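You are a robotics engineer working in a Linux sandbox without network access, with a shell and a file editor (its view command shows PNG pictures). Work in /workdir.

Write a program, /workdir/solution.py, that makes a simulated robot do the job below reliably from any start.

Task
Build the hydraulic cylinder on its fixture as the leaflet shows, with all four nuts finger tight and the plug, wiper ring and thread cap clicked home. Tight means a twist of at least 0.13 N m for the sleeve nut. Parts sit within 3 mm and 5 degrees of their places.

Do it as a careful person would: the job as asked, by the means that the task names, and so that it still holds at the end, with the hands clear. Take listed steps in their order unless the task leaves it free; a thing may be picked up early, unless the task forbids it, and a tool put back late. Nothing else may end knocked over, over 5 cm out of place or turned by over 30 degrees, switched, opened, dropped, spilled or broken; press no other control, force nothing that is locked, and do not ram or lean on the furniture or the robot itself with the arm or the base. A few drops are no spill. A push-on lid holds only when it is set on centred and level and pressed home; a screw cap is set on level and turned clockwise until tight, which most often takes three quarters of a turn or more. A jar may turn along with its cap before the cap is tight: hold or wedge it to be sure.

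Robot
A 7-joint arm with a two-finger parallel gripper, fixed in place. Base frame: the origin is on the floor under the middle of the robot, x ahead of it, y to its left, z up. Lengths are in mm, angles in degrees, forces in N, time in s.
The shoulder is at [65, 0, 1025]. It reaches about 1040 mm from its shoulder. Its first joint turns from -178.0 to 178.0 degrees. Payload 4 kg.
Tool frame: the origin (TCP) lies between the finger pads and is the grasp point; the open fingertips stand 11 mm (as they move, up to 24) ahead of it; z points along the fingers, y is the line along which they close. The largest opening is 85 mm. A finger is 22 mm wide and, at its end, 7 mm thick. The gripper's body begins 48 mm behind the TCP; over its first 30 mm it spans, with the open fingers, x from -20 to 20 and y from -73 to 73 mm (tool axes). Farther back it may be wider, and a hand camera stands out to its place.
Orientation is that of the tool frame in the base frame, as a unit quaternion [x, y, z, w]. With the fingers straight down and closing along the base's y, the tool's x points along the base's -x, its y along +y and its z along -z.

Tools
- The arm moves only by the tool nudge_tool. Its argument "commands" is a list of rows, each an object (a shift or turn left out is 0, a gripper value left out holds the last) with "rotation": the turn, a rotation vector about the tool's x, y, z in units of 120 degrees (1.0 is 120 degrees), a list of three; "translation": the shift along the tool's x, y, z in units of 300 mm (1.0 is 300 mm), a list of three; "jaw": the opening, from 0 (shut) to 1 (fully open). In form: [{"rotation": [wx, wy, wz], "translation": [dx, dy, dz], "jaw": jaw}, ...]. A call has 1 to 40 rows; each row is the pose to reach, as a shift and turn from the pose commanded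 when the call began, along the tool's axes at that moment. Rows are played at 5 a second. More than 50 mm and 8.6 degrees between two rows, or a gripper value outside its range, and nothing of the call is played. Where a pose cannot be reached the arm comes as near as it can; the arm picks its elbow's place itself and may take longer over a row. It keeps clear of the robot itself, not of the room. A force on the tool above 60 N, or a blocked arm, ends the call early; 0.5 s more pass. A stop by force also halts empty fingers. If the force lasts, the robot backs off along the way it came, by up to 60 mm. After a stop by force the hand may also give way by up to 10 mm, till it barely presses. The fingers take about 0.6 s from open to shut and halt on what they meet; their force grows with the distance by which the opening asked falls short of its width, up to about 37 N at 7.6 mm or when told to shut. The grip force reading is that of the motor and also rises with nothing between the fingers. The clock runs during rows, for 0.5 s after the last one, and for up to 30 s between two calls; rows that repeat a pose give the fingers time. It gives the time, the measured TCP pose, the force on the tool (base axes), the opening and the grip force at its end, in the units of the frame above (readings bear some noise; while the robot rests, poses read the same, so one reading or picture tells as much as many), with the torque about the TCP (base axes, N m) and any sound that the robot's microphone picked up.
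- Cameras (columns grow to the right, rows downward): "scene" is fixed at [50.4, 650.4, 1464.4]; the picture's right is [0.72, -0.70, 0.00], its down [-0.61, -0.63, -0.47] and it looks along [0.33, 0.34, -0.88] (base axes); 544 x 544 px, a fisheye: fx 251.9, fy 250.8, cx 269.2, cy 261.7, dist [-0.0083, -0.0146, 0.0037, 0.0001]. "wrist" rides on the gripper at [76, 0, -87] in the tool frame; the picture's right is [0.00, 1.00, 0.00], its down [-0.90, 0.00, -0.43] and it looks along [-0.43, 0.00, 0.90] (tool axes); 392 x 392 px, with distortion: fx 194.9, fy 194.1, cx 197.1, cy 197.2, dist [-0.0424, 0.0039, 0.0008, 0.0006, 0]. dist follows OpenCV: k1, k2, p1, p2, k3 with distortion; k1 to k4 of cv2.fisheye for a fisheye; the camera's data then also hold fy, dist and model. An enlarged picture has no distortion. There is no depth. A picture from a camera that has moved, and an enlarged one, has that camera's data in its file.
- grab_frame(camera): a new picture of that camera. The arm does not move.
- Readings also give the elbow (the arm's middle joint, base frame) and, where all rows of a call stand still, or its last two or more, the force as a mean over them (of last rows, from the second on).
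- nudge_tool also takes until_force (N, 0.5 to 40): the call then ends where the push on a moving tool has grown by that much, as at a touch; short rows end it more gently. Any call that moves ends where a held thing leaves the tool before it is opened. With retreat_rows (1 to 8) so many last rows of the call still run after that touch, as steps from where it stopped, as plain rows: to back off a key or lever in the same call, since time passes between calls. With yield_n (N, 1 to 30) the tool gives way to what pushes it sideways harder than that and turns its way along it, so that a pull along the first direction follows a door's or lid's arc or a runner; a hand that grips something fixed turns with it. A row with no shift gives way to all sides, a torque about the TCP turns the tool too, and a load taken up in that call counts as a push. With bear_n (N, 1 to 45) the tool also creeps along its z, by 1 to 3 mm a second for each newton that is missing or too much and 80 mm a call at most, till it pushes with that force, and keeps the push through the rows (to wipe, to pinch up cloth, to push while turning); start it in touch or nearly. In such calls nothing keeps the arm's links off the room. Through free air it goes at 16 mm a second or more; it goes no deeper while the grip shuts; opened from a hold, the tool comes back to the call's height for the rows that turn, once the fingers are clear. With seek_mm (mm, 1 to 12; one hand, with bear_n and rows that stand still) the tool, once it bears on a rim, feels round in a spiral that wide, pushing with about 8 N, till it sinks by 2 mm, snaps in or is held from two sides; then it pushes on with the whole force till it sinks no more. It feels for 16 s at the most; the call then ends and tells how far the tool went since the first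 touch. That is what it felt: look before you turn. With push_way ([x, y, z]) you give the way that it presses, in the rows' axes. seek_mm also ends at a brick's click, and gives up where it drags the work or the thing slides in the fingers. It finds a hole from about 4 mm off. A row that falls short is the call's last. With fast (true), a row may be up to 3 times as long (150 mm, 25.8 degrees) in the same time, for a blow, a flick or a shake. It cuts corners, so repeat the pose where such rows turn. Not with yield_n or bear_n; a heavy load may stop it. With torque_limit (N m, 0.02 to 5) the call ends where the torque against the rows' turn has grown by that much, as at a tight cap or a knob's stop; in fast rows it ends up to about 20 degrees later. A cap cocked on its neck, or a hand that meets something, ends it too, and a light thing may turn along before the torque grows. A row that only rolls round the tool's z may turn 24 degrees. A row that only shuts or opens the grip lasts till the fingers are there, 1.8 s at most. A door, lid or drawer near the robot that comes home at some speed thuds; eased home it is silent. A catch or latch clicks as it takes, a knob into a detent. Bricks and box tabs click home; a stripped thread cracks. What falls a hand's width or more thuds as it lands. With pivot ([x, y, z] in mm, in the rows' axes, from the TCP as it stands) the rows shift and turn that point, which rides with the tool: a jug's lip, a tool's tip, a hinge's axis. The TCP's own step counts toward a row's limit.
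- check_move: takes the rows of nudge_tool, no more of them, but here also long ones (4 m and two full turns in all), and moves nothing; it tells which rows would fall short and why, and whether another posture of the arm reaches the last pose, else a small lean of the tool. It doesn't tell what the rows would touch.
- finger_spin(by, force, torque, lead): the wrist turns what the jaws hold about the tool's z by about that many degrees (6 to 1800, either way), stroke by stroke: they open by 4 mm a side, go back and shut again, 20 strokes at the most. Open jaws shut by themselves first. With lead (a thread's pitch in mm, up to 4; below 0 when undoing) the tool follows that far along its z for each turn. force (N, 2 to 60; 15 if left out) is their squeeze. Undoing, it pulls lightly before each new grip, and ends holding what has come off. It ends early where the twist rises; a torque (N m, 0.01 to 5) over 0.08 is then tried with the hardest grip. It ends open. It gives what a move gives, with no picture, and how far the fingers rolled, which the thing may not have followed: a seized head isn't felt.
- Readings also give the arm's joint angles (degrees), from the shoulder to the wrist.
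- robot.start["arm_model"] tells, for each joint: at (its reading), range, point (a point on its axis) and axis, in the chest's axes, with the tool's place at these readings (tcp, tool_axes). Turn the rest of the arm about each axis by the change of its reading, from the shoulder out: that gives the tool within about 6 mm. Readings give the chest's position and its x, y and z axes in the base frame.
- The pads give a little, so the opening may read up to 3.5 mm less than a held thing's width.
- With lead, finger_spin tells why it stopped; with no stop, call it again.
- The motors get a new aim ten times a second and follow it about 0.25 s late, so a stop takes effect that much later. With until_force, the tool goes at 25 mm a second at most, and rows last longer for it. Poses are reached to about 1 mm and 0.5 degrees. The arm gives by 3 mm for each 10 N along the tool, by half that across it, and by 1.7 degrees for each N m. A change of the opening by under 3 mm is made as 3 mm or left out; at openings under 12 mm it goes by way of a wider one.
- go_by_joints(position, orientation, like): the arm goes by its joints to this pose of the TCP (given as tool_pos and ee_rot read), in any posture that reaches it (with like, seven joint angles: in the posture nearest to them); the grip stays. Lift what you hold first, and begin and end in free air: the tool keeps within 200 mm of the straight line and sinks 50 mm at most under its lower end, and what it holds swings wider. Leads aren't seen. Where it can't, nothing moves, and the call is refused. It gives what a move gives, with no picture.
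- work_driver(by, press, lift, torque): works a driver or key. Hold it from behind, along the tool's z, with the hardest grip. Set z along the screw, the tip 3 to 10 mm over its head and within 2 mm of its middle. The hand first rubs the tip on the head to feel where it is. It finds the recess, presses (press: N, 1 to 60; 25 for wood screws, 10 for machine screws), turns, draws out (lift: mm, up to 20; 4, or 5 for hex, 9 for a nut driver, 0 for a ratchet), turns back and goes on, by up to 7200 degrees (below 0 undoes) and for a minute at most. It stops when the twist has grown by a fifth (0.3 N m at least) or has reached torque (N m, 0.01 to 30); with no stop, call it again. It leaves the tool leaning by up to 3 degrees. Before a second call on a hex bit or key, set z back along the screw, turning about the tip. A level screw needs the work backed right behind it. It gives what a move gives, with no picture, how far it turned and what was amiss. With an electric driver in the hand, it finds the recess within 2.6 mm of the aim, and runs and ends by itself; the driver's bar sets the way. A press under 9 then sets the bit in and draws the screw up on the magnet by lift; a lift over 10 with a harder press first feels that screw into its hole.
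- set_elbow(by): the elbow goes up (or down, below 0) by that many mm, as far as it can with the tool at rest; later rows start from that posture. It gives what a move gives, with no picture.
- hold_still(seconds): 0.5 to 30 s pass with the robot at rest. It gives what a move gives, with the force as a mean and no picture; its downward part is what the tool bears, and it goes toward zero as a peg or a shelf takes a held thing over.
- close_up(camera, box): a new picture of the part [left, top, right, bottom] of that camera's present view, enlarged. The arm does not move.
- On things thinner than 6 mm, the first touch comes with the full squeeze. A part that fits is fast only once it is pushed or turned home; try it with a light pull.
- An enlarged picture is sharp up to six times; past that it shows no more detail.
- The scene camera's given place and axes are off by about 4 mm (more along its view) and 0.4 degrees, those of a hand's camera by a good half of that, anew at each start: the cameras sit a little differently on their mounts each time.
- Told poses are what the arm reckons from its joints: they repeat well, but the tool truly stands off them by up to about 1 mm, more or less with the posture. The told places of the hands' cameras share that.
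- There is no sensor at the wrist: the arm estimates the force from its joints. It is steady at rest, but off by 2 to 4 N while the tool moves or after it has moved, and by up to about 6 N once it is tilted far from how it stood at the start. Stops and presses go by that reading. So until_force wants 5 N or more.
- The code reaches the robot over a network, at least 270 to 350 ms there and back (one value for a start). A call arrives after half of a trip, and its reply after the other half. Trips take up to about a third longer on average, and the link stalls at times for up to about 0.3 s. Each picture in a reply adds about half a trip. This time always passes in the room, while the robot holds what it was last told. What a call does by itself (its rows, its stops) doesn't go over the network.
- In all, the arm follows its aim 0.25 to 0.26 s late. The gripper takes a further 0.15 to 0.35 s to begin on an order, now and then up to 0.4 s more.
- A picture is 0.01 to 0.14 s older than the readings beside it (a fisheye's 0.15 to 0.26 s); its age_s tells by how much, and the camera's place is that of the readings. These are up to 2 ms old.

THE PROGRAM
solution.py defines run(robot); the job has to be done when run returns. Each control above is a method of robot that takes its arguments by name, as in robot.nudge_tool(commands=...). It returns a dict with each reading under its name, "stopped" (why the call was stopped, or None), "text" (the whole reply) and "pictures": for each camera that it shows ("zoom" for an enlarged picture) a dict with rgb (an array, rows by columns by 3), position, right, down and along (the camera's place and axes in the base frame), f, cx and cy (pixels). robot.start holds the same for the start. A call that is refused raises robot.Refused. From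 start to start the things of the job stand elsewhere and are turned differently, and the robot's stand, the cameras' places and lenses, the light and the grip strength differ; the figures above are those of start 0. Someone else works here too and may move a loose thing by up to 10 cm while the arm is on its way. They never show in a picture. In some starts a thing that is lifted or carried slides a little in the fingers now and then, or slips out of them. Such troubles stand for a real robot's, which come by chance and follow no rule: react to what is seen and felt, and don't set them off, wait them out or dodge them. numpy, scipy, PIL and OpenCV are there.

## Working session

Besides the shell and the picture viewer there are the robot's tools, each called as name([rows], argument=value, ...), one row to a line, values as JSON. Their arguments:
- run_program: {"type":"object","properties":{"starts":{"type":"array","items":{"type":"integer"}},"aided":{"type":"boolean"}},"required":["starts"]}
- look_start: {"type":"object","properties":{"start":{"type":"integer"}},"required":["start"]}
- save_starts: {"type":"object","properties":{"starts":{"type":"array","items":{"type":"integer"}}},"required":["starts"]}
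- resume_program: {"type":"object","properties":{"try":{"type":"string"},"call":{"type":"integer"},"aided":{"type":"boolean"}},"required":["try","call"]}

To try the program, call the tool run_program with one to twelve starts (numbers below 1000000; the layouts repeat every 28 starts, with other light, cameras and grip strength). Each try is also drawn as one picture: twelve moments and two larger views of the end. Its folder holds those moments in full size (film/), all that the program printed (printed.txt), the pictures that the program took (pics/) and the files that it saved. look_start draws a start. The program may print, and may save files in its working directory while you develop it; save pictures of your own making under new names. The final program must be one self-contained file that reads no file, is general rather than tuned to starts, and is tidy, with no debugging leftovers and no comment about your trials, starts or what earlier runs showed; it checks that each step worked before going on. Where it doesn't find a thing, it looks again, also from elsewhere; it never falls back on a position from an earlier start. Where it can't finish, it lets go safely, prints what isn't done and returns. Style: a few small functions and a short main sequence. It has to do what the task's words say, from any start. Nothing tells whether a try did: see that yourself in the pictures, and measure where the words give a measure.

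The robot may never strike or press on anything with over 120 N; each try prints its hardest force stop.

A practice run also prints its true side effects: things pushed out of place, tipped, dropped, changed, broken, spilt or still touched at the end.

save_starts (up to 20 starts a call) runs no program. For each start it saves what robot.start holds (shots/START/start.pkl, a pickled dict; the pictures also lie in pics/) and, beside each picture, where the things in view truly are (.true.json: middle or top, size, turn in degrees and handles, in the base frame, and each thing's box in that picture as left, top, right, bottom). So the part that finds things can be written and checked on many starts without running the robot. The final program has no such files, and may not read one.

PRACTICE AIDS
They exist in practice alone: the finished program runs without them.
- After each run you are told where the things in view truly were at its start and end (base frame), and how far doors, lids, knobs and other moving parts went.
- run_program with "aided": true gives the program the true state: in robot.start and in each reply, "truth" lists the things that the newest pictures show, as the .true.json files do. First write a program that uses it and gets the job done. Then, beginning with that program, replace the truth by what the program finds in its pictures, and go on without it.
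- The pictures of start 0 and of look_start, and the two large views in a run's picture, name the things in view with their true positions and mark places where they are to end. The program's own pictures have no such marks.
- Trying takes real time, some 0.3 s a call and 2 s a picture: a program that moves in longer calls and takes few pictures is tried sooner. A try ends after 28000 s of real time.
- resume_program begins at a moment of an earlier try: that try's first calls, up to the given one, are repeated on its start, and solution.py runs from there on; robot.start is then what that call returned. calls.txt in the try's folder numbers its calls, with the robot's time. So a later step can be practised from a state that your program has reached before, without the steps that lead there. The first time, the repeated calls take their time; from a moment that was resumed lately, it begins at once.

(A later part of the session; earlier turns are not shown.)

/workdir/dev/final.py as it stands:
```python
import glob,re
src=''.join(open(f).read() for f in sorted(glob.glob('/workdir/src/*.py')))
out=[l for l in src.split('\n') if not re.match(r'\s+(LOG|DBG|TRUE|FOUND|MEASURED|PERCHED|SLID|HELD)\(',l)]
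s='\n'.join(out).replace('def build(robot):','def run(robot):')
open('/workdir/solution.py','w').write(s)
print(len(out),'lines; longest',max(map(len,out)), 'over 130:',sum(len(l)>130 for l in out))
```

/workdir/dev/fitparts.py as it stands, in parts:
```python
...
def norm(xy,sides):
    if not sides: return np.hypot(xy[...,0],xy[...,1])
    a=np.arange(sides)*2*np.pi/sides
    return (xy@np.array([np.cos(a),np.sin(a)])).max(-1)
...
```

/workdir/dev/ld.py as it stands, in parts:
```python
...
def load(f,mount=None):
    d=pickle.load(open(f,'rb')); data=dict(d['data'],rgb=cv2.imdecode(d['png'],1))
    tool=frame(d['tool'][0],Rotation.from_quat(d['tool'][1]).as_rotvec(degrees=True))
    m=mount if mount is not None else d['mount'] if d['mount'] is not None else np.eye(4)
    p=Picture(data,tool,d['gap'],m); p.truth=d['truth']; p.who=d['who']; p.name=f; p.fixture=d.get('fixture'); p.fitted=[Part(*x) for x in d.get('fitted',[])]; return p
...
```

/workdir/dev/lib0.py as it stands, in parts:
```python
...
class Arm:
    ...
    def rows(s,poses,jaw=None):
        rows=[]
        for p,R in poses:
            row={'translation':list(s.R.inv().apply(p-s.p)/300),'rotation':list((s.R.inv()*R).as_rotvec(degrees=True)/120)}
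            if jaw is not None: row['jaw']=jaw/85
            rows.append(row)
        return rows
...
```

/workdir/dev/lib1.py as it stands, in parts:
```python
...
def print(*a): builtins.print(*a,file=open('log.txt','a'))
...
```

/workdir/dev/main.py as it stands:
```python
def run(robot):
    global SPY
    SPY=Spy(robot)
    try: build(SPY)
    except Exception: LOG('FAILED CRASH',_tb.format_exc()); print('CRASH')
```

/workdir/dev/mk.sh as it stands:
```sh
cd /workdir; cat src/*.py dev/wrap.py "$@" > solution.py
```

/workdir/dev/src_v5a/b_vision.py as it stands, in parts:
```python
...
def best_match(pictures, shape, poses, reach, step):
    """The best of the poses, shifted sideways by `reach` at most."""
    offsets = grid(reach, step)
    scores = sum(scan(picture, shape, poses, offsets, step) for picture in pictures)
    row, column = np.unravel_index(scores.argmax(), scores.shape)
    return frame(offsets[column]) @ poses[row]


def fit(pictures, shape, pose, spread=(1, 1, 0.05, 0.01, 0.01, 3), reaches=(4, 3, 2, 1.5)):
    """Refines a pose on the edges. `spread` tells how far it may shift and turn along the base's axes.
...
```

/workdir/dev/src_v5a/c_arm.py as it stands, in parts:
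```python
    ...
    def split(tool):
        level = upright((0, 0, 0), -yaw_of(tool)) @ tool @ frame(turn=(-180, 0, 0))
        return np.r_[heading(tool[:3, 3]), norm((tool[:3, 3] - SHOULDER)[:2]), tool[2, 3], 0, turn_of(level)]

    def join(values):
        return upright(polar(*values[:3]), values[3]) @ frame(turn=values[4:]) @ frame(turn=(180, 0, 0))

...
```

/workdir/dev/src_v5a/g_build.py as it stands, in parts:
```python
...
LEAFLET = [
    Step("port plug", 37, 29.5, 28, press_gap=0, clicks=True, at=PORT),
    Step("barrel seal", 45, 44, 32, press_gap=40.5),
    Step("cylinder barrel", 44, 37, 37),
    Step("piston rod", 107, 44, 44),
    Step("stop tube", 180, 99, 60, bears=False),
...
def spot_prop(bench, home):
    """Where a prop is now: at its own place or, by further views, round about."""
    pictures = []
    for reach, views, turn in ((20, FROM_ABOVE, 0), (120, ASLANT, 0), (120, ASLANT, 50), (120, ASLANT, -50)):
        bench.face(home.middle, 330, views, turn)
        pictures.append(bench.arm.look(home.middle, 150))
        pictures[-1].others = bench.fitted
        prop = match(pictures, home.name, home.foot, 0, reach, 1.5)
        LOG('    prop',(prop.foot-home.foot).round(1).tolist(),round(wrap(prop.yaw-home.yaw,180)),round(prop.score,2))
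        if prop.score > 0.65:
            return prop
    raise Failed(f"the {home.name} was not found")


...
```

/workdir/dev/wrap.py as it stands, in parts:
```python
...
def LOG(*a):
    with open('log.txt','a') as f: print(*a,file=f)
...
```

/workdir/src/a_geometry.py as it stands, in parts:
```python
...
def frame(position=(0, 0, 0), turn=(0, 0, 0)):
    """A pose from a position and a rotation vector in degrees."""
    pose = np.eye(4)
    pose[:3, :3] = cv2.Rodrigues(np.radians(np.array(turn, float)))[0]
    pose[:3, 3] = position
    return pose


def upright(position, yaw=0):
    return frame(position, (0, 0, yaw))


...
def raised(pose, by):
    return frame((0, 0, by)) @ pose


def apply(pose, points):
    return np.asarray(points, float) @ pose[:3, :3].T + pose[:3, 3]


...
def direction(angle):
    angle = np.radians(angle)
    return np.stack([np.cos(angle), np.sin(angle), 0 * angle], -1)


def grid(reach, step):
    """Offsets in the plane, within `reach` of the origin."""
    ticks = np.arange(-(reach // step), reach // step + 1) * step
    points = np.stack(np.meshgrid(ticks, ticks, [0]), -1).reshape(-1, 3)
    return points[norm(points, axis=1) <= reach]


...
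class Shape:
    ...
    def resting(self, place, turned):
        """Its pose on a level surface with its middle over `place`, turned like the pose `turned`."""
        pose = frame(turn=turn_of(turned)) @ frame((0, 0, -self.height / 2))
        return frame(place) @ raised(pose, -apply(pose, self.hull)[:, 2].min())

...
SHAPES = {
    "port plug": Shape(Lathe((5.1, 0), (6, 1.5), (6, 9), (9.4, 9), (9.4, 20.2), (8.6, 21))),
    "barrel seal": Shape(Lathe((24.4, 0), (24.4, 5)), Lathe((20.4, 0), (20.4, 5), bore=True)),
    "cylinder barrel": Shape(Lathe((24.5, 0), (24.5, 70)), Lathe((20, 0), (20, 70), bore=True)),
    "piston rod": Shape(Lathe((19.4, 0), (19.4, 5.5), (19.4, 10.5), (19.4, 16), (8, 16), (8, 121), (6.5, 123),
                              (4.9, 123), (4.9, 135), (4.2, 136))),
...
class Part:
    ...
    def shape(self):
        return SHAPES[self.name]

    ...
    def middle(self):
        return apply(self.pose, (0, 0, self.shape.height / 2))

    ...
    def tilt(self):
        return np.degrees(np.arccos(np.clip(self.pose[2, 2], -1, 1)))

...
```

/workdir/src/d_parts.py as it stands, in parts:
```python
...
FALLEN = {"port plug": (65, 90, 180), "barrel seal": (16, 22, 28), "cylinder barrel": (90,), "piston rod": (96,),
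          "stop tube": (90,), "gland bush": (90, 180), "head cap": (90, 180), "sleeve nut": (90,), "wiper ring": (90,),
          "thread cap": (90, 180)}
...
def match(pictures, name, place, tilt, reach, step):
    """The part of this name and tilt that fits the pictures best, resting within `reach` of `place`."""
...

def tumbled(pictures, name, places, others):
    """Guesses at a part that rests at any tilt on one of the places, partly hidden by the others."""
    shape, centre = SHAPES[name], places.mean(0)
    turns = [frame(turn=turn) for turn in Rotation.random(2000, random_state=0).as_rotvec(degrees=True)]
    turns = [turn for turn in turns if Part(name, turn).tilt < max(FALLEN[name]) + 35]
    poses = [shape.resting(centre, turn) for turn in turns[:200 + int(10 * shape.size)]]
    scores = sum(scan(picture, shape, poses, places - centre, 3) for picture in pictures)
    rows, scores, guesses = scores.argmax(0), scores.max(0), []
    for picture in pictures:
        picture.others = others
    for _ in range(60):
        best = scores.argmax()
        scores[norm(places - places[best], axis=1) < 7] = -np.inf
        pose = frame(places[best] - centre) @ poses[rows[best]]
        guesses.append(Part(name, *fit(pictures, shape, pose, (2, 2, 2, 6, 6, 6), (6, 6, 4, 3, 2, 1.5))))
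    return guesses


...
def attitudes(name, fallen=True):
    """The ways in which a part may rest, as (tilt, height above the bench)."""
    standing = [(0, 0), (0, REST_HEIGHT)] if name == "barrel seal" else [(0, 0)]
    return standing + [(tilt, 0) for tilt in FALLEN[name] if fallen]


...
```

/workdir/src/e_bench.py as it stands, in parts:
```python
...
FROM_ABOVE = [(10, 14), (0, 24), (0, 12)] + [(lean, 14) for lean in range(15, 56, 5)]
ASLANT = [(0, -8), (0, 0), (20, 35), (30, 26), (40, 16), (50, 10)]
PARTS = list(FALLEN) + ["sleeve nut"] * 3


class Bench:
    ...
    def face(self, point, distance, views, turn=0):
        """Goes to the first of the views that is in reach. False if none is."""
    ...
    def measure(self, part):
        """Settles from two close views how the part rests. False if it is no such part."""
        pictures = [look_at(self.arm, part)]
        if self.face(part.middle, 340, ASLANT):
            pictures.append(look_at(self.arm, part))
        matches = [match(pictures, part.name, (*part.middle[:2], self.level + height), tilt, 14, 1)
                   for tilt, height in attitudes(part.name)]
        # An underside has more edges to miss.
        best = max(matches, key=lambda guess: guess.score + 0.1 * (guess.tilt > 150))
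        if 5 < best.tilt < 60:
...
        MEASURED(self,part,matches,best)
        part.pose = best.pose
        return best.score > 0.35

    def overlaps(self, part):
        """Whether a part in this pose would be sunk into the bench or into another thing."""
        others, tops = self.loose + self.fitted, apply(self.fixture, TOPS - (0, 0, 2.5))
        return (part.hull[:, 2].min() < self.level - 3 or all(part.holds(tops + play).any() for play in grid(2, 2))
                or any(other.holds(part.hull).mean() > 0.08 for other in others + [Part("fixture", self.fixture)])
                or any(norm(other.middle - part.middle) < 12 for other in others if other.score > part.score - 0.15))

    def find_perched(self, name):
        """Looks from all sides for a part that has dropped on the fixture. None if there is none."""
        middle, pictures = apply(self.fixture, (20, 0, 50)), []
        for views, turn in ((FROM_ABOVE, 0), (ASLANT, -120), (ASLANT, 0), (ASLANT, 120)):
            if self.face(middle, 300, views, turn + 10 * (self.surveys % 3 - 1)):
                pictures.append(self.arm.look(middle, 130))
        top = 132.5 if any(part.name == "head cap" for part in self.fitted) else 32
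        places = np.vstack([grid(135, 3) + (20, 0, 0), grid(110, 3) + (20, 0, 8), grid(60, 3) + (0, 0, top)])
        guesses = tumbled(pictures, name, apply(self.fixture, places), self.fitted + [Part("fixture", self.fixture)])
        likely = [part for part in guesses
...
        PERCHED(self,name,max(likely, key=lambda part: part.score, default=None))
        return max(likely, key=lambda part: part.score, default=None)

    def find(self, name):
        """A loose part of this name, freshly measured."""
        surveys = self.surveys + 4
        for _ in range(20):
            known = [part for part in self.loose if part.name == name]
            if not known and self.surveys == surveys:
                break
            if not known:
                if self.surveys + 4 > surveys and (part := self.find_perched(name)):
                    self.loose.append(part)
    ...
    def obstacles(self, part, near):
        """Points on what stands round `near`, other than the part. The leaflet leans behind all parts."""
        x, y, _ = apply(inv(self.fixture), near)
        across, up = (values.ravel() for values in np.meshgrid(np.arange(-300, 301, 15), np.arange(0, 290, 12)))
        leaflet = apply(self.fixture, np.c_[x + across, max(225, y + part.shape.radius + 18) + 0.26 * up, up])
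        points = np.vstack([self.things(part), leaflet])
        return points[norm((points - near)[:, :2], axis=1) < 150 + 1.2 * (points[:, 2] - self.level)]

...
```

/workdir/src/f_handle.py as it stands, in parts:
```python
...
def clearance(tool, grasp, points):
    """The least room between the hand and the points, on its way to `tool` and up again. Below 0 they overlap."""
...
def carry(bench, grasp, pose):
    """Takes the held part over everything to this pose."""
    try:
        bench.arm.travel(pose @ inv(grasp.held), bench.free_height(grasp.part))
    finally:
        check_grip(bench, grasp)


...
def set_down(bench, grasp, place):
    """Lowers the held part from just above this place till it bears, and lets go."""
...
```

View /workdir/dev/m61.png

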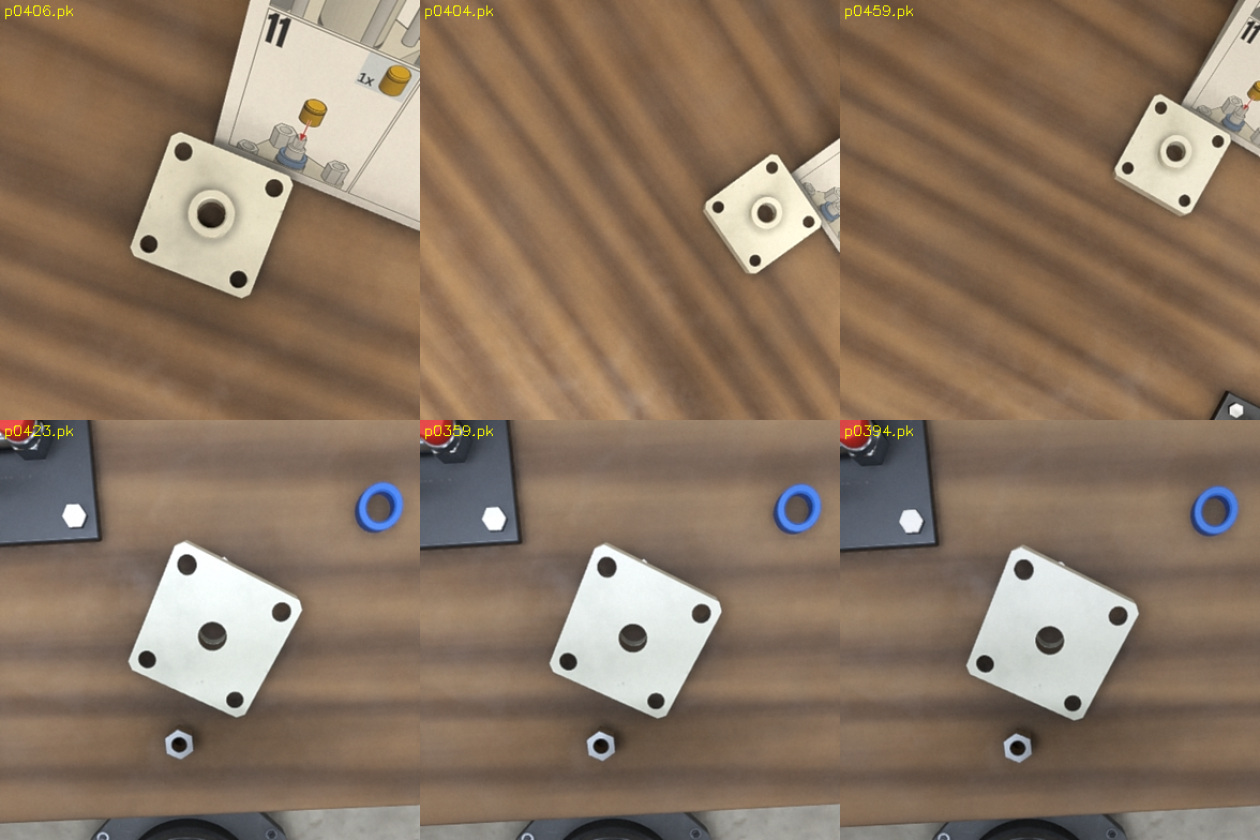

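```bash
cd /workdir && python3 - <<'E'
def sub(f,a,b):
    s=open(f).read(); assert s.count(a)==1,(f,a,s.count(a)); open(f,'w').write(s.replace(a,b))
f='src/e_bench.py'
sub(f,'''        """Settles from two close views how the part rests. False if it is no such part."""''','''        """Settles from two close views how the part rests. Returns the share of its outline that was found."""''')
sub(f,'''        if 5 < best.tilt < 60:
            best = Part(part.name, *fit(pictures, part.shape, best.pose, (1, 1, 1, 3, 3, 3)))
''','''        tilted = leaning(pictures, part.name, best.pose)
        if tilted.score > (best.score if 5 < best.tilt < 60 else max(1.3 * best.score, 0.5)):
            best = tilted
''')
sub(f,'''        return best.score > 0.35
''','''        return best.score
''')
sub(f,'''default=None)
            if part and norm(part.middle - last.middle) < 60:
                if self.measure(part):
                    return part
                self.loose.remove(part)
            elif part:
                part.score += 1
''','''default=None)
            if part is None:
                if self.measure(last) > 0.55 and not self.overlaps(last):
                    self.loose.append(last)
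                    return last
            elif norm(part.middle - last.middle) > 60:
                part.score += 1
            elif self.measure(part) > 0.35:
                return part
            else:
                self.loose.remove(part)
''')
f='src/d_parts.py'
sub(f,'''        pose = frame(places[best] - centre) @ poses[rows[best]]
        guesses.append(Part(name, *fit(pictures, shape, pose, (2, 2, 2, 6, 6, 6), (6, 6, 4, 3, 2, 1.5))))
''','''        guesses.append(leaning(pictures, name, frame(places[best] - centre) @ poses[rows[best]]))
''')
sub(f,'''def tumbled(''','''def leaning(pictures, name, pose):
    """The part near this pose that fits the pictures best, free to tilt."""
    return Part(name, *fit(pictures, SHAPES[name], pose, (2, 2, 2, 6, 6, 6), (9, 6, 6, 4, 3, 2, 1.5)))


def tumbled(''')
E
cat > dev/t62.py <<'E'
import os; os.environ['OMP_NUM_THREADS']='1'; os.environ['OPENBLAS_NUM_THREADS']='1'
exec(open('/workdir/dev/ld.py').read())
from multiprocessing import Pool
cv2.setNumThreads(1)
def job(run):
    L=open(run+'/log.txt').read().split('\n'); out=[]; ns=[]
    for l in L:
        if 'close_up' in l: ns=ns+[int(l.split()[0])] if '<measure<' in l else []
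        m=re.match(r'    measured ([a-z ]+) \[.* true (.*) at (\[.*\])',l)
        if m:
            ps=[load(f'{run}/p{n:04d}.pk') for n in ns[-2:]]; fx=ps[0].fixture; c=apply(fx,eval(m[3])); name=m[1]
            ms=[match(ps,name,(*c[:2],fx[2,3]+h),t,5,1) for t,h in attitudes(name)]; b=max(ms,key=lambda g:g.score+0.1*(g.tilt>150)); t=leaning(ps,name,b.pose)
            take=t.score>(b.score if 5<b.tilt<60 else max(1.3*b.score,0.5))
            if take or b.score<0.45: out.append(f"{run[-8:]} {name} {b.tilt:.0f}/{b.score:.2f} -> {t.tilt:.1f}/{t.score:.2f} d{(t.middle-b.middle).round(1).tolist()} {take} true {m[2]}")
    return out
with Pool(2) as P:
    for o in P.imap(job,sorted(glob.glob('/workdir/runs/061*')+glob.glob('/workdir/runs/05[4579]*'))):
        for l in o: print(l,flush=True)
E
timeout 570 python3 dev/t62.py
```

```text
_start16 barrel seal 22/0.74 -> 19.7/0.74 d[-0.2, 0.1, -0.5] True true (160, [0.5, -0.5, -0.7])
7_start9 piston rod 96/0.54 -> 92.7/0.73 d[-0.9, -0.2, 2.7] True true (91, [1.1, 0.7, -4.5])
_start15 port plug 0/0.71 -> 0.9/0.95 d[0.3, 0.1, 0.9] True true (0, [0.6, -0.1, 0.0])
_start15 head cap 180/0.29 -> 179.3/0.34 d[-0.1, -0.2, 1.5] False true (167, [-2.6, -1.8, -3.5])
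_start15 head cap 180/0.29 -> 179.5/0.32 d[0.1, -0.3, 1.0] False true (167, [-2.9, -1.9, -3.5])
_start15 head cap 180/0.30 -> 177.5/0.35 d[0.1, -0.3, 0.7] False true (167, [-2.7, -2.1, -3.5])
_start15 head cap 180/0.29 -> 175.8/0.35 d[0.5, 0.8, 1.6] False true (167, [-2.7, -2.0, -3.5])
```

```bash
cd /workdir && python3 - <<'E'
def sub(f,a,b):
    s=open(f).read(); assert s.count(a)==1,(f,a,s.count(a)); open(f,'w').write(s.replace(a,b))
f='src/e_bench.py'
sub(f,'''        tilted = leaning(pictures, part.name, best.pose)
        if tilted.score > (best.score if 5 < best.tilt < 60 else max(1.3 * best.score, 0.5)):
            best = tilted
''','''        if best.score < 0.55 or 5 < best.tilt < 60:
            tilted = propped_up(pictures, best, self.level)
            if tilted.score > (best.score if 5 < best.tilt < 60 else max(best.score + 0.15, 0.5)):
                best = tilted
''')
f='src/d_parts.py'
sub(f,'(9, 6, 6, 4, 3, 2, 1.5)','(6, 6, 4, 3, 2, 1.5)')
sub(f,'''def tumbled(''','''def propped_up(pictures, part, level):
    """The best fit for a part that may have one side on another thing."""
    poses = [part.shape.resting((*part.middle[:2], level + height), frame(turn=turn) @ part.pose)
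             for turn, height in product(grid(24, 4), (0, 3))]
    return leaning(pictures, part.name, best_match(pictures, part.shape, poses, 8, 1))


def tumbled(''')
sub('dev/t62.py',"t=leaning(ps,name,b.pose)","t=propped_up(ps,b,fx[2,3]) if b.score<0.55 or 5<b.tilt<60 else b")
sub('dev/t62.py',"max(1.3*b.score,0.5)","max(b.score+0.15,0.5)")
sub('dev/t62.py',"b.score<0.45","b.score<0.55")
sub('dev/t62.py',"05[4579]*')","05[34579]*')+glob.glob('/workdir/runs/04[689]*')")
E
timeout 570 python3 dev/t62.py
```

```text
start193 piston rod 96/0.48 -> 98.4/0.63 d[0.9, -0.1, -1.5] True true (98, [-0.5, 0.4, 1.2])
_start92 sleeve nut 0/0.48 -> 0.4/0.50 d[0.1, 0.0, 3.5] False true (0, [-1.1, -0.5, -0.6])
_start93 sleeve nut 0/0.47 -> 0.5/0.50 d[-0.1, 0.0, 3.1] False true (0, [0.0, -0.2, -1.2])
3_start0 port plug 90/0.40 -> 90.7/0.49 d[-0.1, 0.2, 0.5] False true (90, [-0.7, 0.4, -1.2])
3_start0 barrel seal 28/0.49 -> 30.5/0.66 d[0.3, -0.1, 1.1] True true (150, [-0.0, 0.6, -3.1])
_start13 port plug 65/0.54 -> 65.7/0.56 d[0.1, 0.0, -0.2] False true (66, [0.4, -0.2, -0.8])
_start24 barrel seal 22/0.70 -> 21.8/0.70 d[0.0, 0.0, 0.2] True true (21, [1.2, -1.1, 0.3])
_start24 barrel seal 16/0.61 -> 17.7/0.67 d[-0.0, -0.0, 0.6] True true (17, [1.4, -0.2, 1.3])
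_start24 barrel seal 16/0.58 -> 18.5/0.63 d[0.2, 0.2, 0.9] True true (18, [1.4, -1.1, 1.3])
_start24 barrel seal 22/0.50 -> 19.3/0.66 d[0.3, -0.1, -1.5] True true (19, [0.7, -0.5, 1.3])
_start24 barrel seal 22/0.57 -> 18.8/0.64 d[-0.1, -0.2, -1.1] True true (19, [0.8, -0.7, 1.2])
_start24 barrel seal 22/0.59 -> 19.5/0.65 d[-0.1, -0.2, -1.4] True true (19, [0.8, -0.7, 1.3])
_start24 barrel seal 22/0.54 -> 19.3/0.62 d[0.1, 0.2, -1.4] True true (19, [0.7, -0.9, 1.3])
_start24 barrel seal 22/0.64 -> 18.7/0.67 d[-0.1, -0.0, -1.0] True true (18, [1.4, -0.5, 1.2])
_start24 barrel seal 22/0.59 -> 19.1/0.60 d[-0.1, 0.1, -1.3] True true (19, [0.8, -1.1, 1.2])
_start27 port plug 90/0.53 -> 90.7/0.66 d[0.2, 0.2, 1.1] False true (90, [-0.7, 0.4, -1.1])
_start16 barrel seal 22/0.74 -> 20.4/0.75 d[-0.1, 0.1, -0.5] True true (160, [0.5, -0.5, -0.7])
_start24 piston rod 96/0.53 -> 97.8/0.72 d[0.1, 1.2, -0.0] True true (96, [0.6, -2.2, -0.3])
start233 sleeve nut 0/0.50 -> 0.6/0.54 d[-0.1, 0.1, 2.9] False true (0, [0.5, -0.2, -0.8])
7_start9 piston rod 96/0.54 -> 91.9/0.74 d[-1.2, -0.2, 3.9] True true (91, [1.1, 0.7, -4.5])
_start12 gland bush 0/0.54 -> 2.4/0.56 d[0.0, 0.2, 0.4] False true (0, [-0.3, -0.2, -1.2])
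_start15 head cap 180/0.29 -> 167.0/0.94 d[2.6, 1.4, 3.6] True true (167, [-2.6, -1.8, -3.5])
_start15 head cap 180/0.29 -> 167.2/0.84 d[2.6, 1.4, 2.7] True true (167, [-2.9, -1.9, -3.5])
_start15 head cap 180/0.30 -> 167.1/0.94 d[2.6, 1.9, 3.1] True true (167, [-2.7, -2.1, -3.5])
_start15 head cap 180/0.29 -> 167.0/0.93 d[2.6, 1.5, 3.2] True true (167, [-2.7, -2.0, -3.5])
_start19 gland bush 90/0.54 -> 90.0/0.55 d[-0.0, 0.0, 0.0] False true (90, [0.4, 1.1, -0.9])
1_start3 port plug 0/0.53 -> 5.9/0.70 d[1.0, -0.3, 1.2] True true (0, [2.1, 0.7, -0.5])
1_start3 gland bush 0/0.54 -> 3.1/0.53 d[-0.6, -0.3, 1.0] False true (0, [2.7, 0.6, -1.5])
1_start3 gland bush 0/0.54 -> 2.1/0.58 d[-0.4, -0.5, 1.2] False true (0, [2.3, 0.7, -1.5])
1_start7 gland bush 0/0.52 -> 2.3/0.61 d[-0.1, 0.2, -0.2] False true (0, [-0.1, -1.5, -0.9])
```

```bash
cd /workdir && python3 - <<'E'
def sub(f,a,b):
    s=open(f).read(); assert s.count(a)==1,(f,a,s.count(a)); open(f,'w').write(s.replace(a,b))
f='src/e_bench.py'
sub(f,'''        if best.score < 0.55 or 5 < best.tilt < 60:
            tilted = propped_up(pictures, best, self.level)
            if tilted.score > (best.score if 5 < best.tilt < 60 else max(best.score + 0.15, 0.5)):
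                best = tilted
''','''        if best.score < 0.42 or 5 < best.tilt < 60:
            tilted = propped_up(pictures, best, self.level)
            best = tilted if tilted.score > max(best.score, 0.55) else best
''')
E
grep -n "calib" runs/061_start3/log.txt; grep "^    " runs/061_start3/log.txt | head -22 | cut -c1-150; grep -B4 -m1 "LOST" runs/061_start3/log.txt | cut -c1-330; for s in 3 15; do grep -B2 "DROPPED head" runs/061_start$s/log.txt | cut -c1-60; done
```

```text
17:calib 6 [ 1.53 -2.8  -1.05 -0.32 -0.73 -0.52  2.42 -0.12  0.21  0.03] [1.0, 0.28, 0.3, 0.37, 0.36, 0.38]
21:calib 6 [ 0.    0.   -0.    0.   -0.75 -0.54  2.42 -0.12  0.21  0.03] [1.01, 0.28, 0.3, 0.37, 0.35, 0.38]
    FIX [425.39, 438.76, 738.98] -45.21 [-0.75, -0.54, 2.42] [-0.12, 0.21, 0.03]
    measured port plug [(0, 0.58), (65, 0.25), (90, 0.2), (180, 0.19)] true (0, [2.4, -1.5, -0.5]) at [226.0, 183.0, 11.0]
    plan port plug 0 turn -32 lean 16 0 w 18.8 0 False 0 r 771 5.9
    sight port plug [-1.2, 0.4, 0.0] 0.75
    put [0.1, -1.0, 0.2] 0
    measured port plug [(0, 0.77), (65, 0.35), (90, 0.24), (180, 0.23)] true (0, [1.0, 0.7, -0.5]) at [-209.0, -31.0, 11.0]
    plan port plug 0 turn 4 lean 0 0 w 18.8 0 False 0 r 599 12.0
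    sight port plug [-0.1, -0.4, 0.0] 0.7
    LOST the fingers did not close on the port plug
    measured port plug [(0, 0.21), (65, 0.25), (90, 0.67), (180, 0.28)] true (90, [1.0, -0.0, -1.6]) at [-127.0, -7.0, 9.0]
    plan port plug 90 turn 86 lean -40 90 w 18.8 0 False 0.0 r 590 11.1
    sight port plug [-0.1, -0.8, 0.0] 0.67
    put [0.6, 0.7, -0.7] 0
    measured port plug [(0, 0.64), (65, 0.21), (90, 0.22), (180, 0.24)] true (0, [2.1, 0.7, -0.5]) at [-209.0, -28.0, 11.0]
    plan port plug 0 turn -18 lean 0 0 w 18.8 0 False 0 r 601 11.8
    sight port plug [-1.0, -0.3, 0.0] 0.66
    refit port plug [0.18, -0.04, 0.0] 0.85
    HELD port plug [-0.5, -0.1, -0.6] tilt 0 0 slid 0.3 0.59
    lowered port plug [82.0, -0.0, 29.1]
    pressed port plug 17.6 0.1 True 
    TRUE port plug [80.9, -0.5, 29.5] tilt 0
    measured barrel seal [(0, 0.29), (0, 0.7), (16, 0.49), (22, 0.41), (28, 0.42)] true (0, [0.9, 0.3, -0.5]) at [-54.0, -133.0, 15.0]
57 131.6 nudge_ take<fetch<set_on<fit_part<build {'commands': 8, 'until_force': 12, 'd': [-0.2, -0.0, 54.9], 'jaw': -1.0} p[256.2, 565.0, 774.2] yaw75.0 z[0.  0.2] F[-2.6, 2.4, 1.0] T[-0.39, -0.3, 0.06] g31.6/0.0 j[70, 55, -3, 71, 2, 54, 3]  
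58 133.4 nudge_ jaws<take<fetch<set_on<fit_part {'commands': 3, 'd': [0.0, 0.0, 0.0], 'jaw': 0.0} p[256.2, 565.0, 774.3] yaw75.0 z[0.  0.2] F[-2.7, 2.4, 1.1] T[-0.4, -0.29, 0.05] g0.0/32.1 j[70, 55, -3, 71, 2, 54, 3]  ['mean force: [-2.64, 2.37, 1.07]']
59 135.3 nudge_ jaws<let_go<take<fetch<set_on {'commands': 3, 'd': [0.0, 0.0, 0.0], 'jaw': 27.8} p[256.3, 565.0, 774.3] yaw75.0 z[0.  0.2] F[-2.6, 2.4, 1.1] T[-0.38, -0.29, 0.04] g28.1/0.0 j[70, 55, -3, 71, 2, 54, 3]  ['mean force: [-2.64, 2.37, 1.07]']
60 137.3 nudge_ let_go<take<fetch<set_on<fit_part {'commands': 6, 'd': [0.0, 0.0, -60.0], 'jaw': -1.0} p[255.5, 565.3, 834.2] yaw75.0 z[0.  0.2] F[-3.4, 1.1, -1.3] T[-0.19, -0.5, -0.2] g28.1/0.0 j[69, 50, -3, 69, 2, 61, 3]  
    LOST the fingers did not close on the port plug
355 710.7 nudge_ travel<face<_views<hold_over<set_on {'comma
356 close_up look<_views<hold_over<set_on<fit_part<build {'c
    DROPPED head cap 75 ([-226, 221, 15], 0)
308 612.4 nudge_ travel<face<_views<hold_over<set_on {'comma
309 close_up look<_views<hold_over<set_on<fit_part<build {'c
    DROPPED head cap 27 ([181, -112, 18], 167)
```

```bash
cd /workdir && python3 dev/mkres.py 061_start3 356 7 && sh dev/mk.sh dev/aid.py dev/res.py
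```

```text
/workdir/runs/061_start3/p0356.pk 6
```

resume_program(try="061_start3", call=355, aided=true)

```text
start 3: the program ran to its end; ended at 935 s after 94 calls; force stops 0; side effects: cy gland was dropped, not set down; cy head was dropped, not set down; cy stop was dropped, not set down; picture: runs/062_start3/film.png
truly, at the start (base frame, mm): barrel seal middle [292.0, 383.0, 754.0], turned -69.0 degrees; cylinder barrel middle [126.0, 710.0, 775.0], turned -129.0 degrees; piston rod middle [125.0, 503.0, 808.0], turned 140.0 degrees; stop tube middle [219.0, 784.0, 751.0], turned -110.0 degrees; gland bush middle [351.0, 677.0, 749.0], turned -107.0 degrees; head cap middle [469.0, 578.0, 754.0], turned 163.0 degrees; sleeve nut middle [444.0, 235.0, 750.0], turned 26.0 degrees; sleeve nut middle [694.0, 318.0, 750.0], turned -58.0 degrees; sleeve nut middle [608.0, 466.0, 750.0], turned -122.0 degrees; sleeve nut middle [677.0, 236.0, 750.0], turned -118.0 degrees; wiper ring middle [554.0, 504.0, 745.0], turned 20.0 degrees; port plug middle [712.0, 409.0, 750.0], turned 167.0 degrees; thread cap middle [391.0, 316.0, 749.0], turned 2.0 degrees
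truly, at the end (base frame, mm): cylinder barrel middle [424.0, 439.0, 812.0], turned 178.0 degrees; piston rod middle [424.0, 439.0, 852.0], turned 96.0 degrees; head cap middle [425.0, 439.0, 870.0], turned 45.0 degrees; sleeve nut middle [444.0, 235.0, 750.0], turned 26.0 degrees; sleeve nut middle [694.0, 318.0, 750.0], turned -58.0 degrees; sleeve nut middle [608.0, 466.0, 750.0], turned -122.0 degrees; sleeve nut middle [677.0, 236.0, 750.0], turned -118.0 degrees; wiper ring middle [554.0, 504.0, 745.0], turned 20.0 degrees; port plug middle [482.0, 381.0, 779.0], turned 30.0 degrees; thread cap middle [391.0, 316.0, 749.0], turned 2.0 degrees; seal rest middle [292.0, 383.0, 746.0], turned -69.0 degrees; cylinder leaflet middle [657.0, 707.0, 873.0], turned -47.0 degrees
The cylinder is built.
```

```bash
cd /workdir && grep "^    " runs/062_start3/log.txt | head -30 | cut -c1-150; python3 dev/mkres.py 061_start15 309 7 && sh dev/mk.sh dev/aid.py dev/res.py
```

```text
    FIX [425.39, 438.76, 738.98] -45.21 [-0.75, -0.54, 2.42] [-0.12, 0.21, 0.03]
    perched head cap None true None
    measured head cap [(0, 0.78), (90, 0.16), (180, 0.36)] true (0, [2.4, 0.4, -0.9]) at [-225.0, 223.0, 14.0]
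    plan head cap 0 turn -6 lean 24 0 w 28 0 False 0 r 839 5.7
    sight head cap [-0.4, -0.3, 0.0] 0.78
    put [1.4, 1.3, 0.3] 0
    measured head cap [(0, 0.78), (90, 0.16), (180, 0.3)] true (0, [1.0, -0.3, -1.0]) at [211.0, -26.0, 14.0]
    plan head cap 0 turn 0 lean 0 0 w 28 0 False 0 r 564 12.0
    sight head cap [-0.3, -0.2, -0.0] 0.84
    refit head cap [-0.13, 0.2, 0.01] 0.64
    HELD head cap [-0.9, -0.3, 1.1] tilt 0 0 slid 2.3 0.92
    lowered head cap [0.0, 0.3, 114.0]
    locate head cap [0.4, 0.4, -0.1] 0.68
    TRUE head cap [-0.5, -0.1, 117.0] tilt 0
/workdir/runs/061_start15/p0309.pk 6
```

resume_program(try="061_start15", call=308, aided=true)

```text
start 15: the program ran to its end; ended at 826 s after 88 calls; force stops 0; side effects: none; picture: runs/063_start15/film.png
truly, at the start (base frame, mm): barrel seal middle [180.0, 618.0, 754.0], turned -62.0 degrees; cylinder barrel middle [480.0, 598.0, 775.0], turned 121.0 degrees; piston rod middle [130.0, 675.0, 808.0], turned 171.0 degrees; gland bush middle [269.0, 511.0, 749.0], turned 69.0 degrees; head cap middle [603.0, 390.0, 754.0], turned -69.0 degrees; sleeve nut middle [370.0, 306.0, 750.0], turned 78.0 degrees; sleeve nut middle [535.0, 518.0, 750.0], turned 11.0 degrees; sleeve nut middle [277.0, 589.0, 750.0], turned 2.0 degrees; sleeve nut middle [464.0, 355.0, 750.0], turned -177.0 degrees; wiper ring middle [557.0, 312.0, 745.0], turned 45.0 degrees; port plug middle [568.0, 243.0, 750.0], turned 55.0 degrees; seal rest middle [180.0, 618.0, 746.0], turned -62.0 degrees
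truly, at the end (base frame, mm): cylinder barrel middle [389.0, 545.0, 812.0], turned 118.0 degrees; piston rod middle [389.0, 545.0, 852.0], turned 125.0 degrees; head cap middle [389.0, 545.0, 870.0], turned 45.0 degrees; sleeve nut middle [370.0, 306.0, 750.0], turned 78.0 degrees; sleeve nut middle [535.0, 518.0, 750.0], turned 11.0 degrees; sleeve nut middle [277.0, 589.0, 750.0], turned 2.0 degrees; sleeve nut middle [465.0, 356.0, 750.0], turned -177.0 degrees; wiper ring middle [557.0, 312.0, 745.0], turned 45.0 degrees; port plug middle [447.0, 487.0, 779.0], turned 71.0 degrees; thread cap middle [603.0, 588.0, 749.0], turned -36.0 degrees; seal rest middle [180.0, 618.0, 746.0], turned -62.0 degrees; cylinder leaflet middle [636.0, 741.0, 873.0], turned -42.0 degrees
The cylinder is built.
```

```bash
cd /workdir && grep "^    " runs/063_start15/log.txt | head -30 | cut -c1-150
```

```text
    FIX [388.89, 544.6, 739.48] -44.91 [-2.73, 2.31, 2.76] [0.11, -0.04, 0.14]
    measured head cap [(0, 0.24), (90, 0.09), (180, 0.32)] true (167, [-0.2, -0.6, -0.2]) at [181.0, -112.0, 17.0]
    plan head cap 167 turn 66 lean 50 -90 w 80 0 False 0 r 507 9.4
    sight head cap [-0.2, 0.4, -0.0] 0.9
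    put [-0.2, 1.5, 0.5] 93
    measured head cap [(0, 0.09), (90, 0.87), (180, 0.07)] true (90, [-0.0, -0.5, -0.5]) at [210.0, -90.0, 40.0]
    plan head cap 90 turn 103 lean -40 90 w 80 0 False 0.0 r 531 11.0
    sight head cap [1.2, -0.9, 0.1] 0.76
    put [0.0, 0.5, -1.7] 0
    measured head cap [(0, 0.81), (90, 0.18), (180, 0.31)] true (0, [0.0, -0.3, -0.5]) at [210.0, 1.0, 14.0]
    plan head cap 0 turn 0 lean 0 0 w 28 0 False 0 r 621 12.0
    sight head cap [-0.1, -0.1, 0.0] 0.85
    refit head cap [-0.04, 0.21, 0.01] 0.71
    HELD head cap [0.2, 0.4, -0.5] tilt 0 0 slid 0.2 0.88
    lowered head cap [0.1, 0.6, 116.5]
    locate head cap [0.1, 0.7, 0.4] 0.75
    TRUE head cap [-0.2, 0.4, 116.5] tilt 0
```

```bash
cd /workdir && python3 dev/mkres.py 061_start3 356 7 && cat > dev/e29.py <<'E'
def MEASURED(bench,part,matches,best): bench._m=max(m.score for m in matches)
def fit_part(bench,step):
    rng=np.random.default_rng(0)
    nut=next(p for p in bench.loose if p.name=='sleeve nut'); n=apply(inv(bench.fixture),nut.foot); r=apply(inv(bench.fixture),(292,383,740))
    for tag,(x,y) in (('leaf',(-100,285)),('leaf',(20,300)),('leaf',(100,272)),('leaf',(-30,320)),('nut',n[:2]),('rest',r[:2]),('fix',(0,0)),('fix',(70,-30)),('fix',(-60,-45))):
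        out=[]
        for name in FALLEN:
            p=Part(name,bench.fixture@upright((x,y,0))); bench.face(p.middle,330,FROM_ABOVE)
            s=bench.measure(p); out.append(f"{name.split()[0][:4]} {bench._m:.2f}/{s:.2f}{'o' if bench.overlaps(p) else ''}")
        LOG('    NEG',tag,' '.join(out))
E
sh dev/mk.sh dev/aid.py dev/res.py dev/e29.py
```

```text
/workdir/runs/061_start3/p0356.pk 6
```

resume_program(try="061_start3", call=355, aided=true)

```text
start 3: the program ran to its end; ended at 1353 s after 392 calls; force stops 0; side effects: cy gland was dropped, not set down; cy head was dropped, not set down; cy stop was dropped, not set down; picture: runs/064_start3/film.png
truly, at the start (base frame, mm): barrel seal middle [292.0, 383.0, 754.0], turned -69.0 degrees; cylinder barrel middle [126.0, 710.0, 775.0], turned -129.0 degrees; piston rod middle [125.0, 503.0, 808.0], turned 140.0 degrees; stop tube middle [219.0, 784.0, 751.0], turned -110.0 degrees; gland bush middle [351.0, 677.0, 749.0], turned -107.0 degrees; head cap middle [469.0, 578.0, 754.0], turned 163.0 degrees; sleeve nut middle [444.0, 235.0, 750.0], turned 26.0 degrees; sleeve nut middle [694.0, 318.0, 750.0], turned -58.0 degrees; sleeve nut middle [608.0, 466.0, 750.0], turned -122.0 degrees; sleeve nut middle [677.0, 236.0, 750.0], turned -118.0 degrees; wiper ring middle [554.0, 504.0, 745.0], turned 20.0 degrees; port plug middle [712.0, 409.0, 750.0], turned 167.0 degrees; thread cap middle [391.0, 316.0, 749.0], turned 2.0 degrees
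truly, at the end (base frame, mm): barrel seal middle [424.0, 439.0, 774.0], turned -86.0 degrees; cylinder barrel middle [424.0, 439.0, 812.0], turned 178.0 degrees; piston rod middle [424.0, 439.0, 852.0], turned 96.0 degrees; gland bush middle [424.0, 439.0, 848.0], turned 14.0 degrees; head cap middle [423.0, 755.0, 754.0], turned 43.0 degrees; sleeve nut middle [444.0, 235.0, 750.0], turned 26.0 degrees; sleeve nut middle [694.0, 318.0, 750.0], turned -58.0 degrees; sleeve nut middle [608.0, 466.0, 750.0], turned -122.0 degrees; sleeve nut middle [677.0, 236.0, 750.0], turned -118.0 degrees; wiper ring middle [554.0, 504.0, 745.0], turned 20.0 degrees; port plug middle [482.0, 381.0, 779.0], turned 30.0 degrees; thread cap middle [391.0, 316.0, 749.0], turned 2.0 degrees; seal rest middle [292.0, 383.0, 746.0], turned -69.0 degrees; cylinder leaflet middle [657.0, 707.0, 873.0], turned -47.0 degrees
The cylinder is built.
```

```bash
cd /workdir && grep "NEG\|CRASH" -A0 runs/064_start3/log.txt | grep -v '^--'
```

```text
    NEG leaf port 0.29/0.19 barr 0.21/0.21 cyli 0.40/0.40 pist 0.35/0.35 stop 0.27/0.27 glan 0.23/0.19 head 0.29/0.24 slee 0.27/0.27 wipe 0.27/0.27 thre 0.25/0.19
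    NEG leaf port 0.28/0.22 barr 0.18/0.18 cyli 0.28/0.55 pist 0.24/0.24 stop 0.42/0.42 glan 0.23/0.14 head 0.58/0.58 slee 0.36/0.36 wipe 0.38/0.38 thre 0.31/0.21
    NEG leaf port 0.28/0.27 barr 0.17/0.17 cyli 0.25/0.25 pist 0.25/0.25 stop 0.42/0.59 glan 0.19/0.13 head 0.27/0.27 slee 0.40/0.40 wipe 0.41/0.41 thre 0.32/0.32
    NEG leaf port 0.20/0.20 barr 0.13/0.13 cyli 0.37/0.37 pist 0.31/0.31 stop 0.14/0.14 glan 0.20/0.20 head 0.20/0.17 slee 0.13/0.13 wipe 0.15/0.15 thre 0.16/0.16
    NEG nut port 0.36/0.31o barr 0.08/0.08 cyli 0.02/0.02 pist 0.19/0.19 stop 0.20/0.20 glan 0.13/0.05 head 0.09/0.09 slee 0.65/0.65o wipe 0.24/0.24o thre 0.33/0.31o
    NEG rest port 0.15/0.07 barr 0.11/0.11 cyli 0.13/0.13 pist 0.11/0.11 stop 0.21/0.21 glan 0.20/0.20 head 0.16/0.16 slee 0.24/0.24 wipe 0.24/0.24 thre 0.20/0.20
    NEG fix port 0.26/0.26o barr 0.21/0.21o cyli 0.44/0.44o pist 0.36/0.36o stop 0.29/0.29o glan 0.16/0.13o head 0.28/0.23o slee 0.27/0.27o wipe 0.22/0.22o thre 0.24/0.15o
    NEG fix port 0.20/0.11o barr 0.16/0.16o cyli 0.33/0.33o pist 0.26/0.26o stop 0.31/0.31o glan 0.15/0.15o head 0.18/0.14o slee 0.22/0.22o wipe 0.19/0.19o thre 0.14/0.09o
    NEG fix port 0.29/0.29o barr 0.16/0.16o cyli 0.30/0.30o pist 0.22/0.22o stop 0.27/0.27o glan 0.15/0.09o head 0.12/0.08o slee 0.37/0.37o wipe 0.38/0.38o thre 0.36/0.36o
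```

```bash
cd /workdir && python3 - <<'E'
def sub(f,a,b):
    s=open(f).read(); assert s.count(a)==1,(f,a,s.count(a)); open(f,'w').write(s.replace(a,b))
f='src/e_bench.py'
sub(f,'''        if best.score < 0.42 or 5 < best.tilt < 60:
            tilted = propped_up(pictures, best, self.level)
            best = tilted if tilted.score > max(best.score, 0.55) else best
''','''        leans = 5 < best.tilt < 60
        if leans or best.score < 0.42:
            tilted = propped_up(pictures, best, self.level)
            best = tilted if tilted.score > (best.score if leans else SURE) else best
''')
sub(f,'self.measure(last) > 0.55','self.measure(last) > SURE')
sub(f,'''PARTS = list(FALLEN) + ["sleeve nut"] * 3
''','''PARTS = list(FALLEN) + ["sleeve nut"] * 3
SURE = 0.65     # the share of an outline from which a match counts without other evidence
''')
sub('src/g_build.py','prop.score > 0.65','prop.score > SURE')
E
sed -n '/    def measure/,/    def things/p' src/e_bench.py; python3 dev/final.py && python3 -m py_compile solution.py && cp solution.py dev/final_v5.py && rm -rf dev/src_v5 && cp -r src dev/src_v5; grep -nE "LOG|DBG|TRUE\(|PERCHED|truth|open\(" solution.py; python3 -m pyflakes solution.py 2>&1 | head
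```

```text
    def measure(self, part):
        """Settles from two close views how the part rests. Returns the share of its outline that was found."""
        pictures = [look_at(self.arm, part)]
        if self.face(part.middle, 340, ASLANT):
            pictures.append(look_at(self.arm, part))
        matches = [match(pictures, part.name, (*part.middle[:2], self.level + height), tilt, 14, 1)
                   for tilt, height in attitudes(part.name)]
        # An underside has more edges to miss.
        best = max(matches, key=lambda guess: guess.score + 0.1 * (guess.tilt > 150))
        leans = 5 < best.tilt < 60
        if leans or best.score < 0.42:
            tilted = propped_up(pictures, best, self.level)
            best = tilted if tilted.score > (best.score if leans else SURE) else best
        MEASURED(self,part,matches,best)
        part.pose = best.pose
        return best.score

    def overlaps(self, part):
        """Whether a part in this pose would be sunk into the bench or into another thing."""
        others, tops = self.loose + self.fitted, apply(self.fixture, TOPS - (0, 0, 2.5))
        return (part.hull[:, 2].min() < self.level - 3 or all(part.holds(tops + play).any() for play in grid(2, 2))
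                or any(other.holds(part.hull).mean() > 0.08 for other in others + [Part("fixture", self.fixture)])
                or any(norm(other.middle - part.middle) < 12 for other in others if other.score > part.score - 0.15))

    def find_perched(self, name):
        """Looks from all sides for a part that has dropped on the fixture. None if there is none."""
        middle, pictures = apply(self.fixture, (20, 0, 50)), []
        for views, turn in ((FROM_ABOVE, 0), (ASLANT, -120), (ASLANT, 0), (ASLANT, 120)):
            if self.face(middle, 300, views, turn + 10 * (self.surveys % 3 - 1)):
                pictures.append(self.arm.look(middle, 130))
        top = 132.5 if any(part.name == "head cap" for part in self.fitted) else 32
        places = np.vstack([grid(135, 3) + (20, 0, 0), grid(110, 3) + (20, 0, 8), grid(60, 3) + (0, 0, top)])
        guesses = tumbled(pictures, name, apply(self.fixture, places), self.fitted + [Part("fixture", self.fixture)])
        likely = [part for part in guesses
                  if part.score > 0.6 and not self.overlaps(part) and in_its_colour(pictures, part, self.wood)]
        PERCHED(self,name,max(likely, key=lambda part: part.score, default=None))
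        return max(likely, key=lambda part: part.score, default=None)

    def find(self, name):
        """A loose part of this name, freshly measured."""
        surveys = self.surveys + 4
        for _ in range(20):
            known = [part for part in self.loose if part.name == name]
            if not known and self.surveys == surveys:
                break
            if not known:
                if self.surveys + 4 > surveys and (part := self.find_perched(name)):
                    self.loose.append(part)
                    return part
                self.survey(name)
                continue
            last = max(known, key=lambda part: part.score)
            self.loose.remove(last)
            found = self.inspect(last.middle, 125, 330, name)
            part = min(found, key=lambda part: norm(part.middle - last.middle) - 100 * part.score, default=None)
            if part is None:
                if self.measure(last) > SURE and not self.overlaps(last):
                    self.loose.append(last)
                    return last
            elif norm(part.middle - last.middle) > 60:
                part.score += 1
            elif self.measure(part) > 0.35:
                return part
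            else:
                self.loose.remove(part)
        raise Failed(f"the {name} was not found")

    def things(self, but=None):
1555 lines; longest 120 over 130: 0
python3.13: No module named pyflakes
```

```bash
cd /workdir && cat > dev/t63.py <<'E'
import glob,pickle,numpy as np,os
n=0
for run in sorted(glob.glob('/workdir/runs/0[2-6]*')):
    seen=[]
    for f in sorted(glob.glob(run+'/p*.pk')):
        d=pickle.load(open(f,'rb'))
        if d['truth'] is None: break
        seen+=[(f[-7:-3],t['centre'],t['yaw']) for t in d['truth'] if t['name']=='seal rest']
    if not seen: continue
    n+=1
    for a,b in zip(seen,seen[1:]):
        if np.linalg.norm(np.subtract(a[1],b[1]))>6: print(run[14:],a,b); break
print(n)
E
python3 dev/t63.py; cat > dev/e30.py <<'E'
del LEAFLET[2:]
def put_back(bench,home):
    rng=np.random.default_rng(1)
    prop=spot_prop(bench,home); bench.loose.append(prop); g=take(bench,prop)
    for _ in range(600):
        place=upright(home.foot+rng.uniform(70,100)*direction(rng.uniform(0,360)),home.yaw+rng.uniform(50,130)+180*rng.integers(2))
        pts=bench.obstacles(prop,place[:3,3])
        if clearance(place@inv(g.held),g,pts)>5 and cKDTree(pts[:,:2]).query(apply(place,prop.shape.hull)[:,:2])[0].min()>8 and abs(apply(inv(bench.fixture),place[:3,3])[1])<140: break
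    carry(bench,g,raised(place,20)); set_down(bench,g,place)
E
sh dev/mk.sh dev/aid.py dev/e30.py dev/main.py
```

```text
031_start70 ('0196', [301.0, 446.0, 746.0], -38.0) ('0202', [281.0, 465.0, 746.0], -39.0)
031_start71 ('0084', [177.0, 615.0, 746.0], -59.0) ('0087', [178.0, 622.0, 746.0], -65.0)
036_start82 ('0086', [137.0, 589.0, 746.0], -23.0) ('0089', [141.0, 581.0, 746.0], -25.0)
052_start21 ('0497', [473.0, 595.0, 746.0], -83.0) ('0503', [436.0, 587.0, 746.0], 9.0)
052_start233 ('0424', [186.0, 561.0, 746.0], -68.0) ('0430', [145.0, 514.0, 746.0], -114.0)
052_start25 ('0535', [428.0, 488.0, 746.0], -100.0) ('0541', [490.0, 506.0, 746.0], 13.0)
055_start21 ('0490', [474.0, 596.0, 746.0], -81.0) ('0496', [436.0, 587.0, 746.0], 9.0)
055_start233 ('0474', [186.0, 561.0, 746.0], -68.0) ('0480', [144.0, 513.0, 746.0], -113.0)
055_start25 ('0517', [428.0, 487.0, 746.0], -99.0) ('0523', [490.0, 506.0, 746.0], 13.0)
061_start12 ('0236', [265.0, 548.0, 746.0], -35.0) ('0243', [248.0, 566.0, 746.0], -35.0)
134
```

run_program(starts=[25], aided=true)

```text
start 25: the program ran to its end; ended at 277 s after 129 calls; force stops 0; side effects: none; picture: runs/065_start25/film.png
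truly, at the start (base frame, mm): barrel seal middle [428.0, 488.0, 754.0], turned -100.0 degrees; cylinder barrel middle [332.0, 720.0, 775.0], turned 8.0 degrees; piston rod middle [513.0, 555.0, 808.0], turned -131.0 degrees; stop tube middle [590.0, 384.0, 751.0], turned -7.0 degrees; gland bush middle [613.0, 547.0, 749.0], turned -161.0 degrees; head cap middle [547.0, 173.0, 754.0], turned -169.0 degrees; sleeve nut middle [680.0, 158.0, 750.0], turned -15.0 degrees; sleeve nut middle [416.0, 30.0, 750.0], turned -66.0 degrees; sleeve nut middle [363.0, 344.0, 750.0], turned 145.0 degrees; sleeve nut middle [435.0, 148.0, 750.0], turned 12.0 degrees; wiper ring middle [367.0, -15.0, 745.0], turned -40.0 degrees; port plug middle [638.0, 281.0, 750.0], turned 55.0 degrees; thread cap middle [307.0, 315.0, 749.0], turned -154.0 degrees
truly, at the end (base frame, mm): barrel seal middle [460.0, 360.0, 774.0], turned -145.0 degrees; cylinder barrel middle [332.0, 720.0, 775.0], turned 8.0 degrees; piston rod middle [513.0, 555.0, 808.0], turned -131.0 degrees; stop tube middle [590.0, 384.0, 751.0], turned -7.0 degrees; gland bush middle [613.0, 547.0, 749.0], turned -161.0 degrees; head cap middle [547.0, 173.0, 754.0], turned -169.0 degrees; sleeve nut middle [680.0, 158.0, 750.0], turned -15.0 degrees; sleeve nut middle [416.0, 30.0, 750.0], turned -66.0 degrees; sleeve nut middle [363.0, 344.0, 750.0], turned 145.0 degrees; sleeve nut middle [435.0, 148.0, 750.0], turned 12.0 degrees; port plug middle [460.0, 278.0, 779.0], turned -95.0 degrees; thread cap middle [307.0, 315.0, 749.0], turned -154.0 degrees; seal rest middle [352.0, 512.0, 746.0], turned -39.0 degrees
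The cylinder is built.
```

```bash
cd /workdir && cp dev/final_v5.py solution.py && python3 -m py_compile solution.py && tail -22 solution.py
```

```text
        let_go(bench, bench.held)
    arm.shift(max(HIGH - arm.tool[2, 3], 0), 10)


# ---------------------------------------------------------------- the job

def run(robot):
    arm, bench, to_do = Arm(robot), None, [step.name for step in LEAFLET] + ["tidying up"]
    try:
        bench = Bench(arm)
        for step, following in zip(LEAFLET, LEAFLET[1:] + [None]):
            fit_part(bench, step)
            if step.name == "sleeve nut" and following.name != step.name:
                tighten_nuts(bench)
            to_do.remove(step.name)
        while bench.props:
            put_back(bench, bench.props.pop())
        print("The cylinder is built.")
    except (Failed, robot.Refused) as trouble:
        print(f"Stopped: {trouble}. Not done: {', '.join(to_do)}.")
    finally:
        stand_clear(arm, bench)
```

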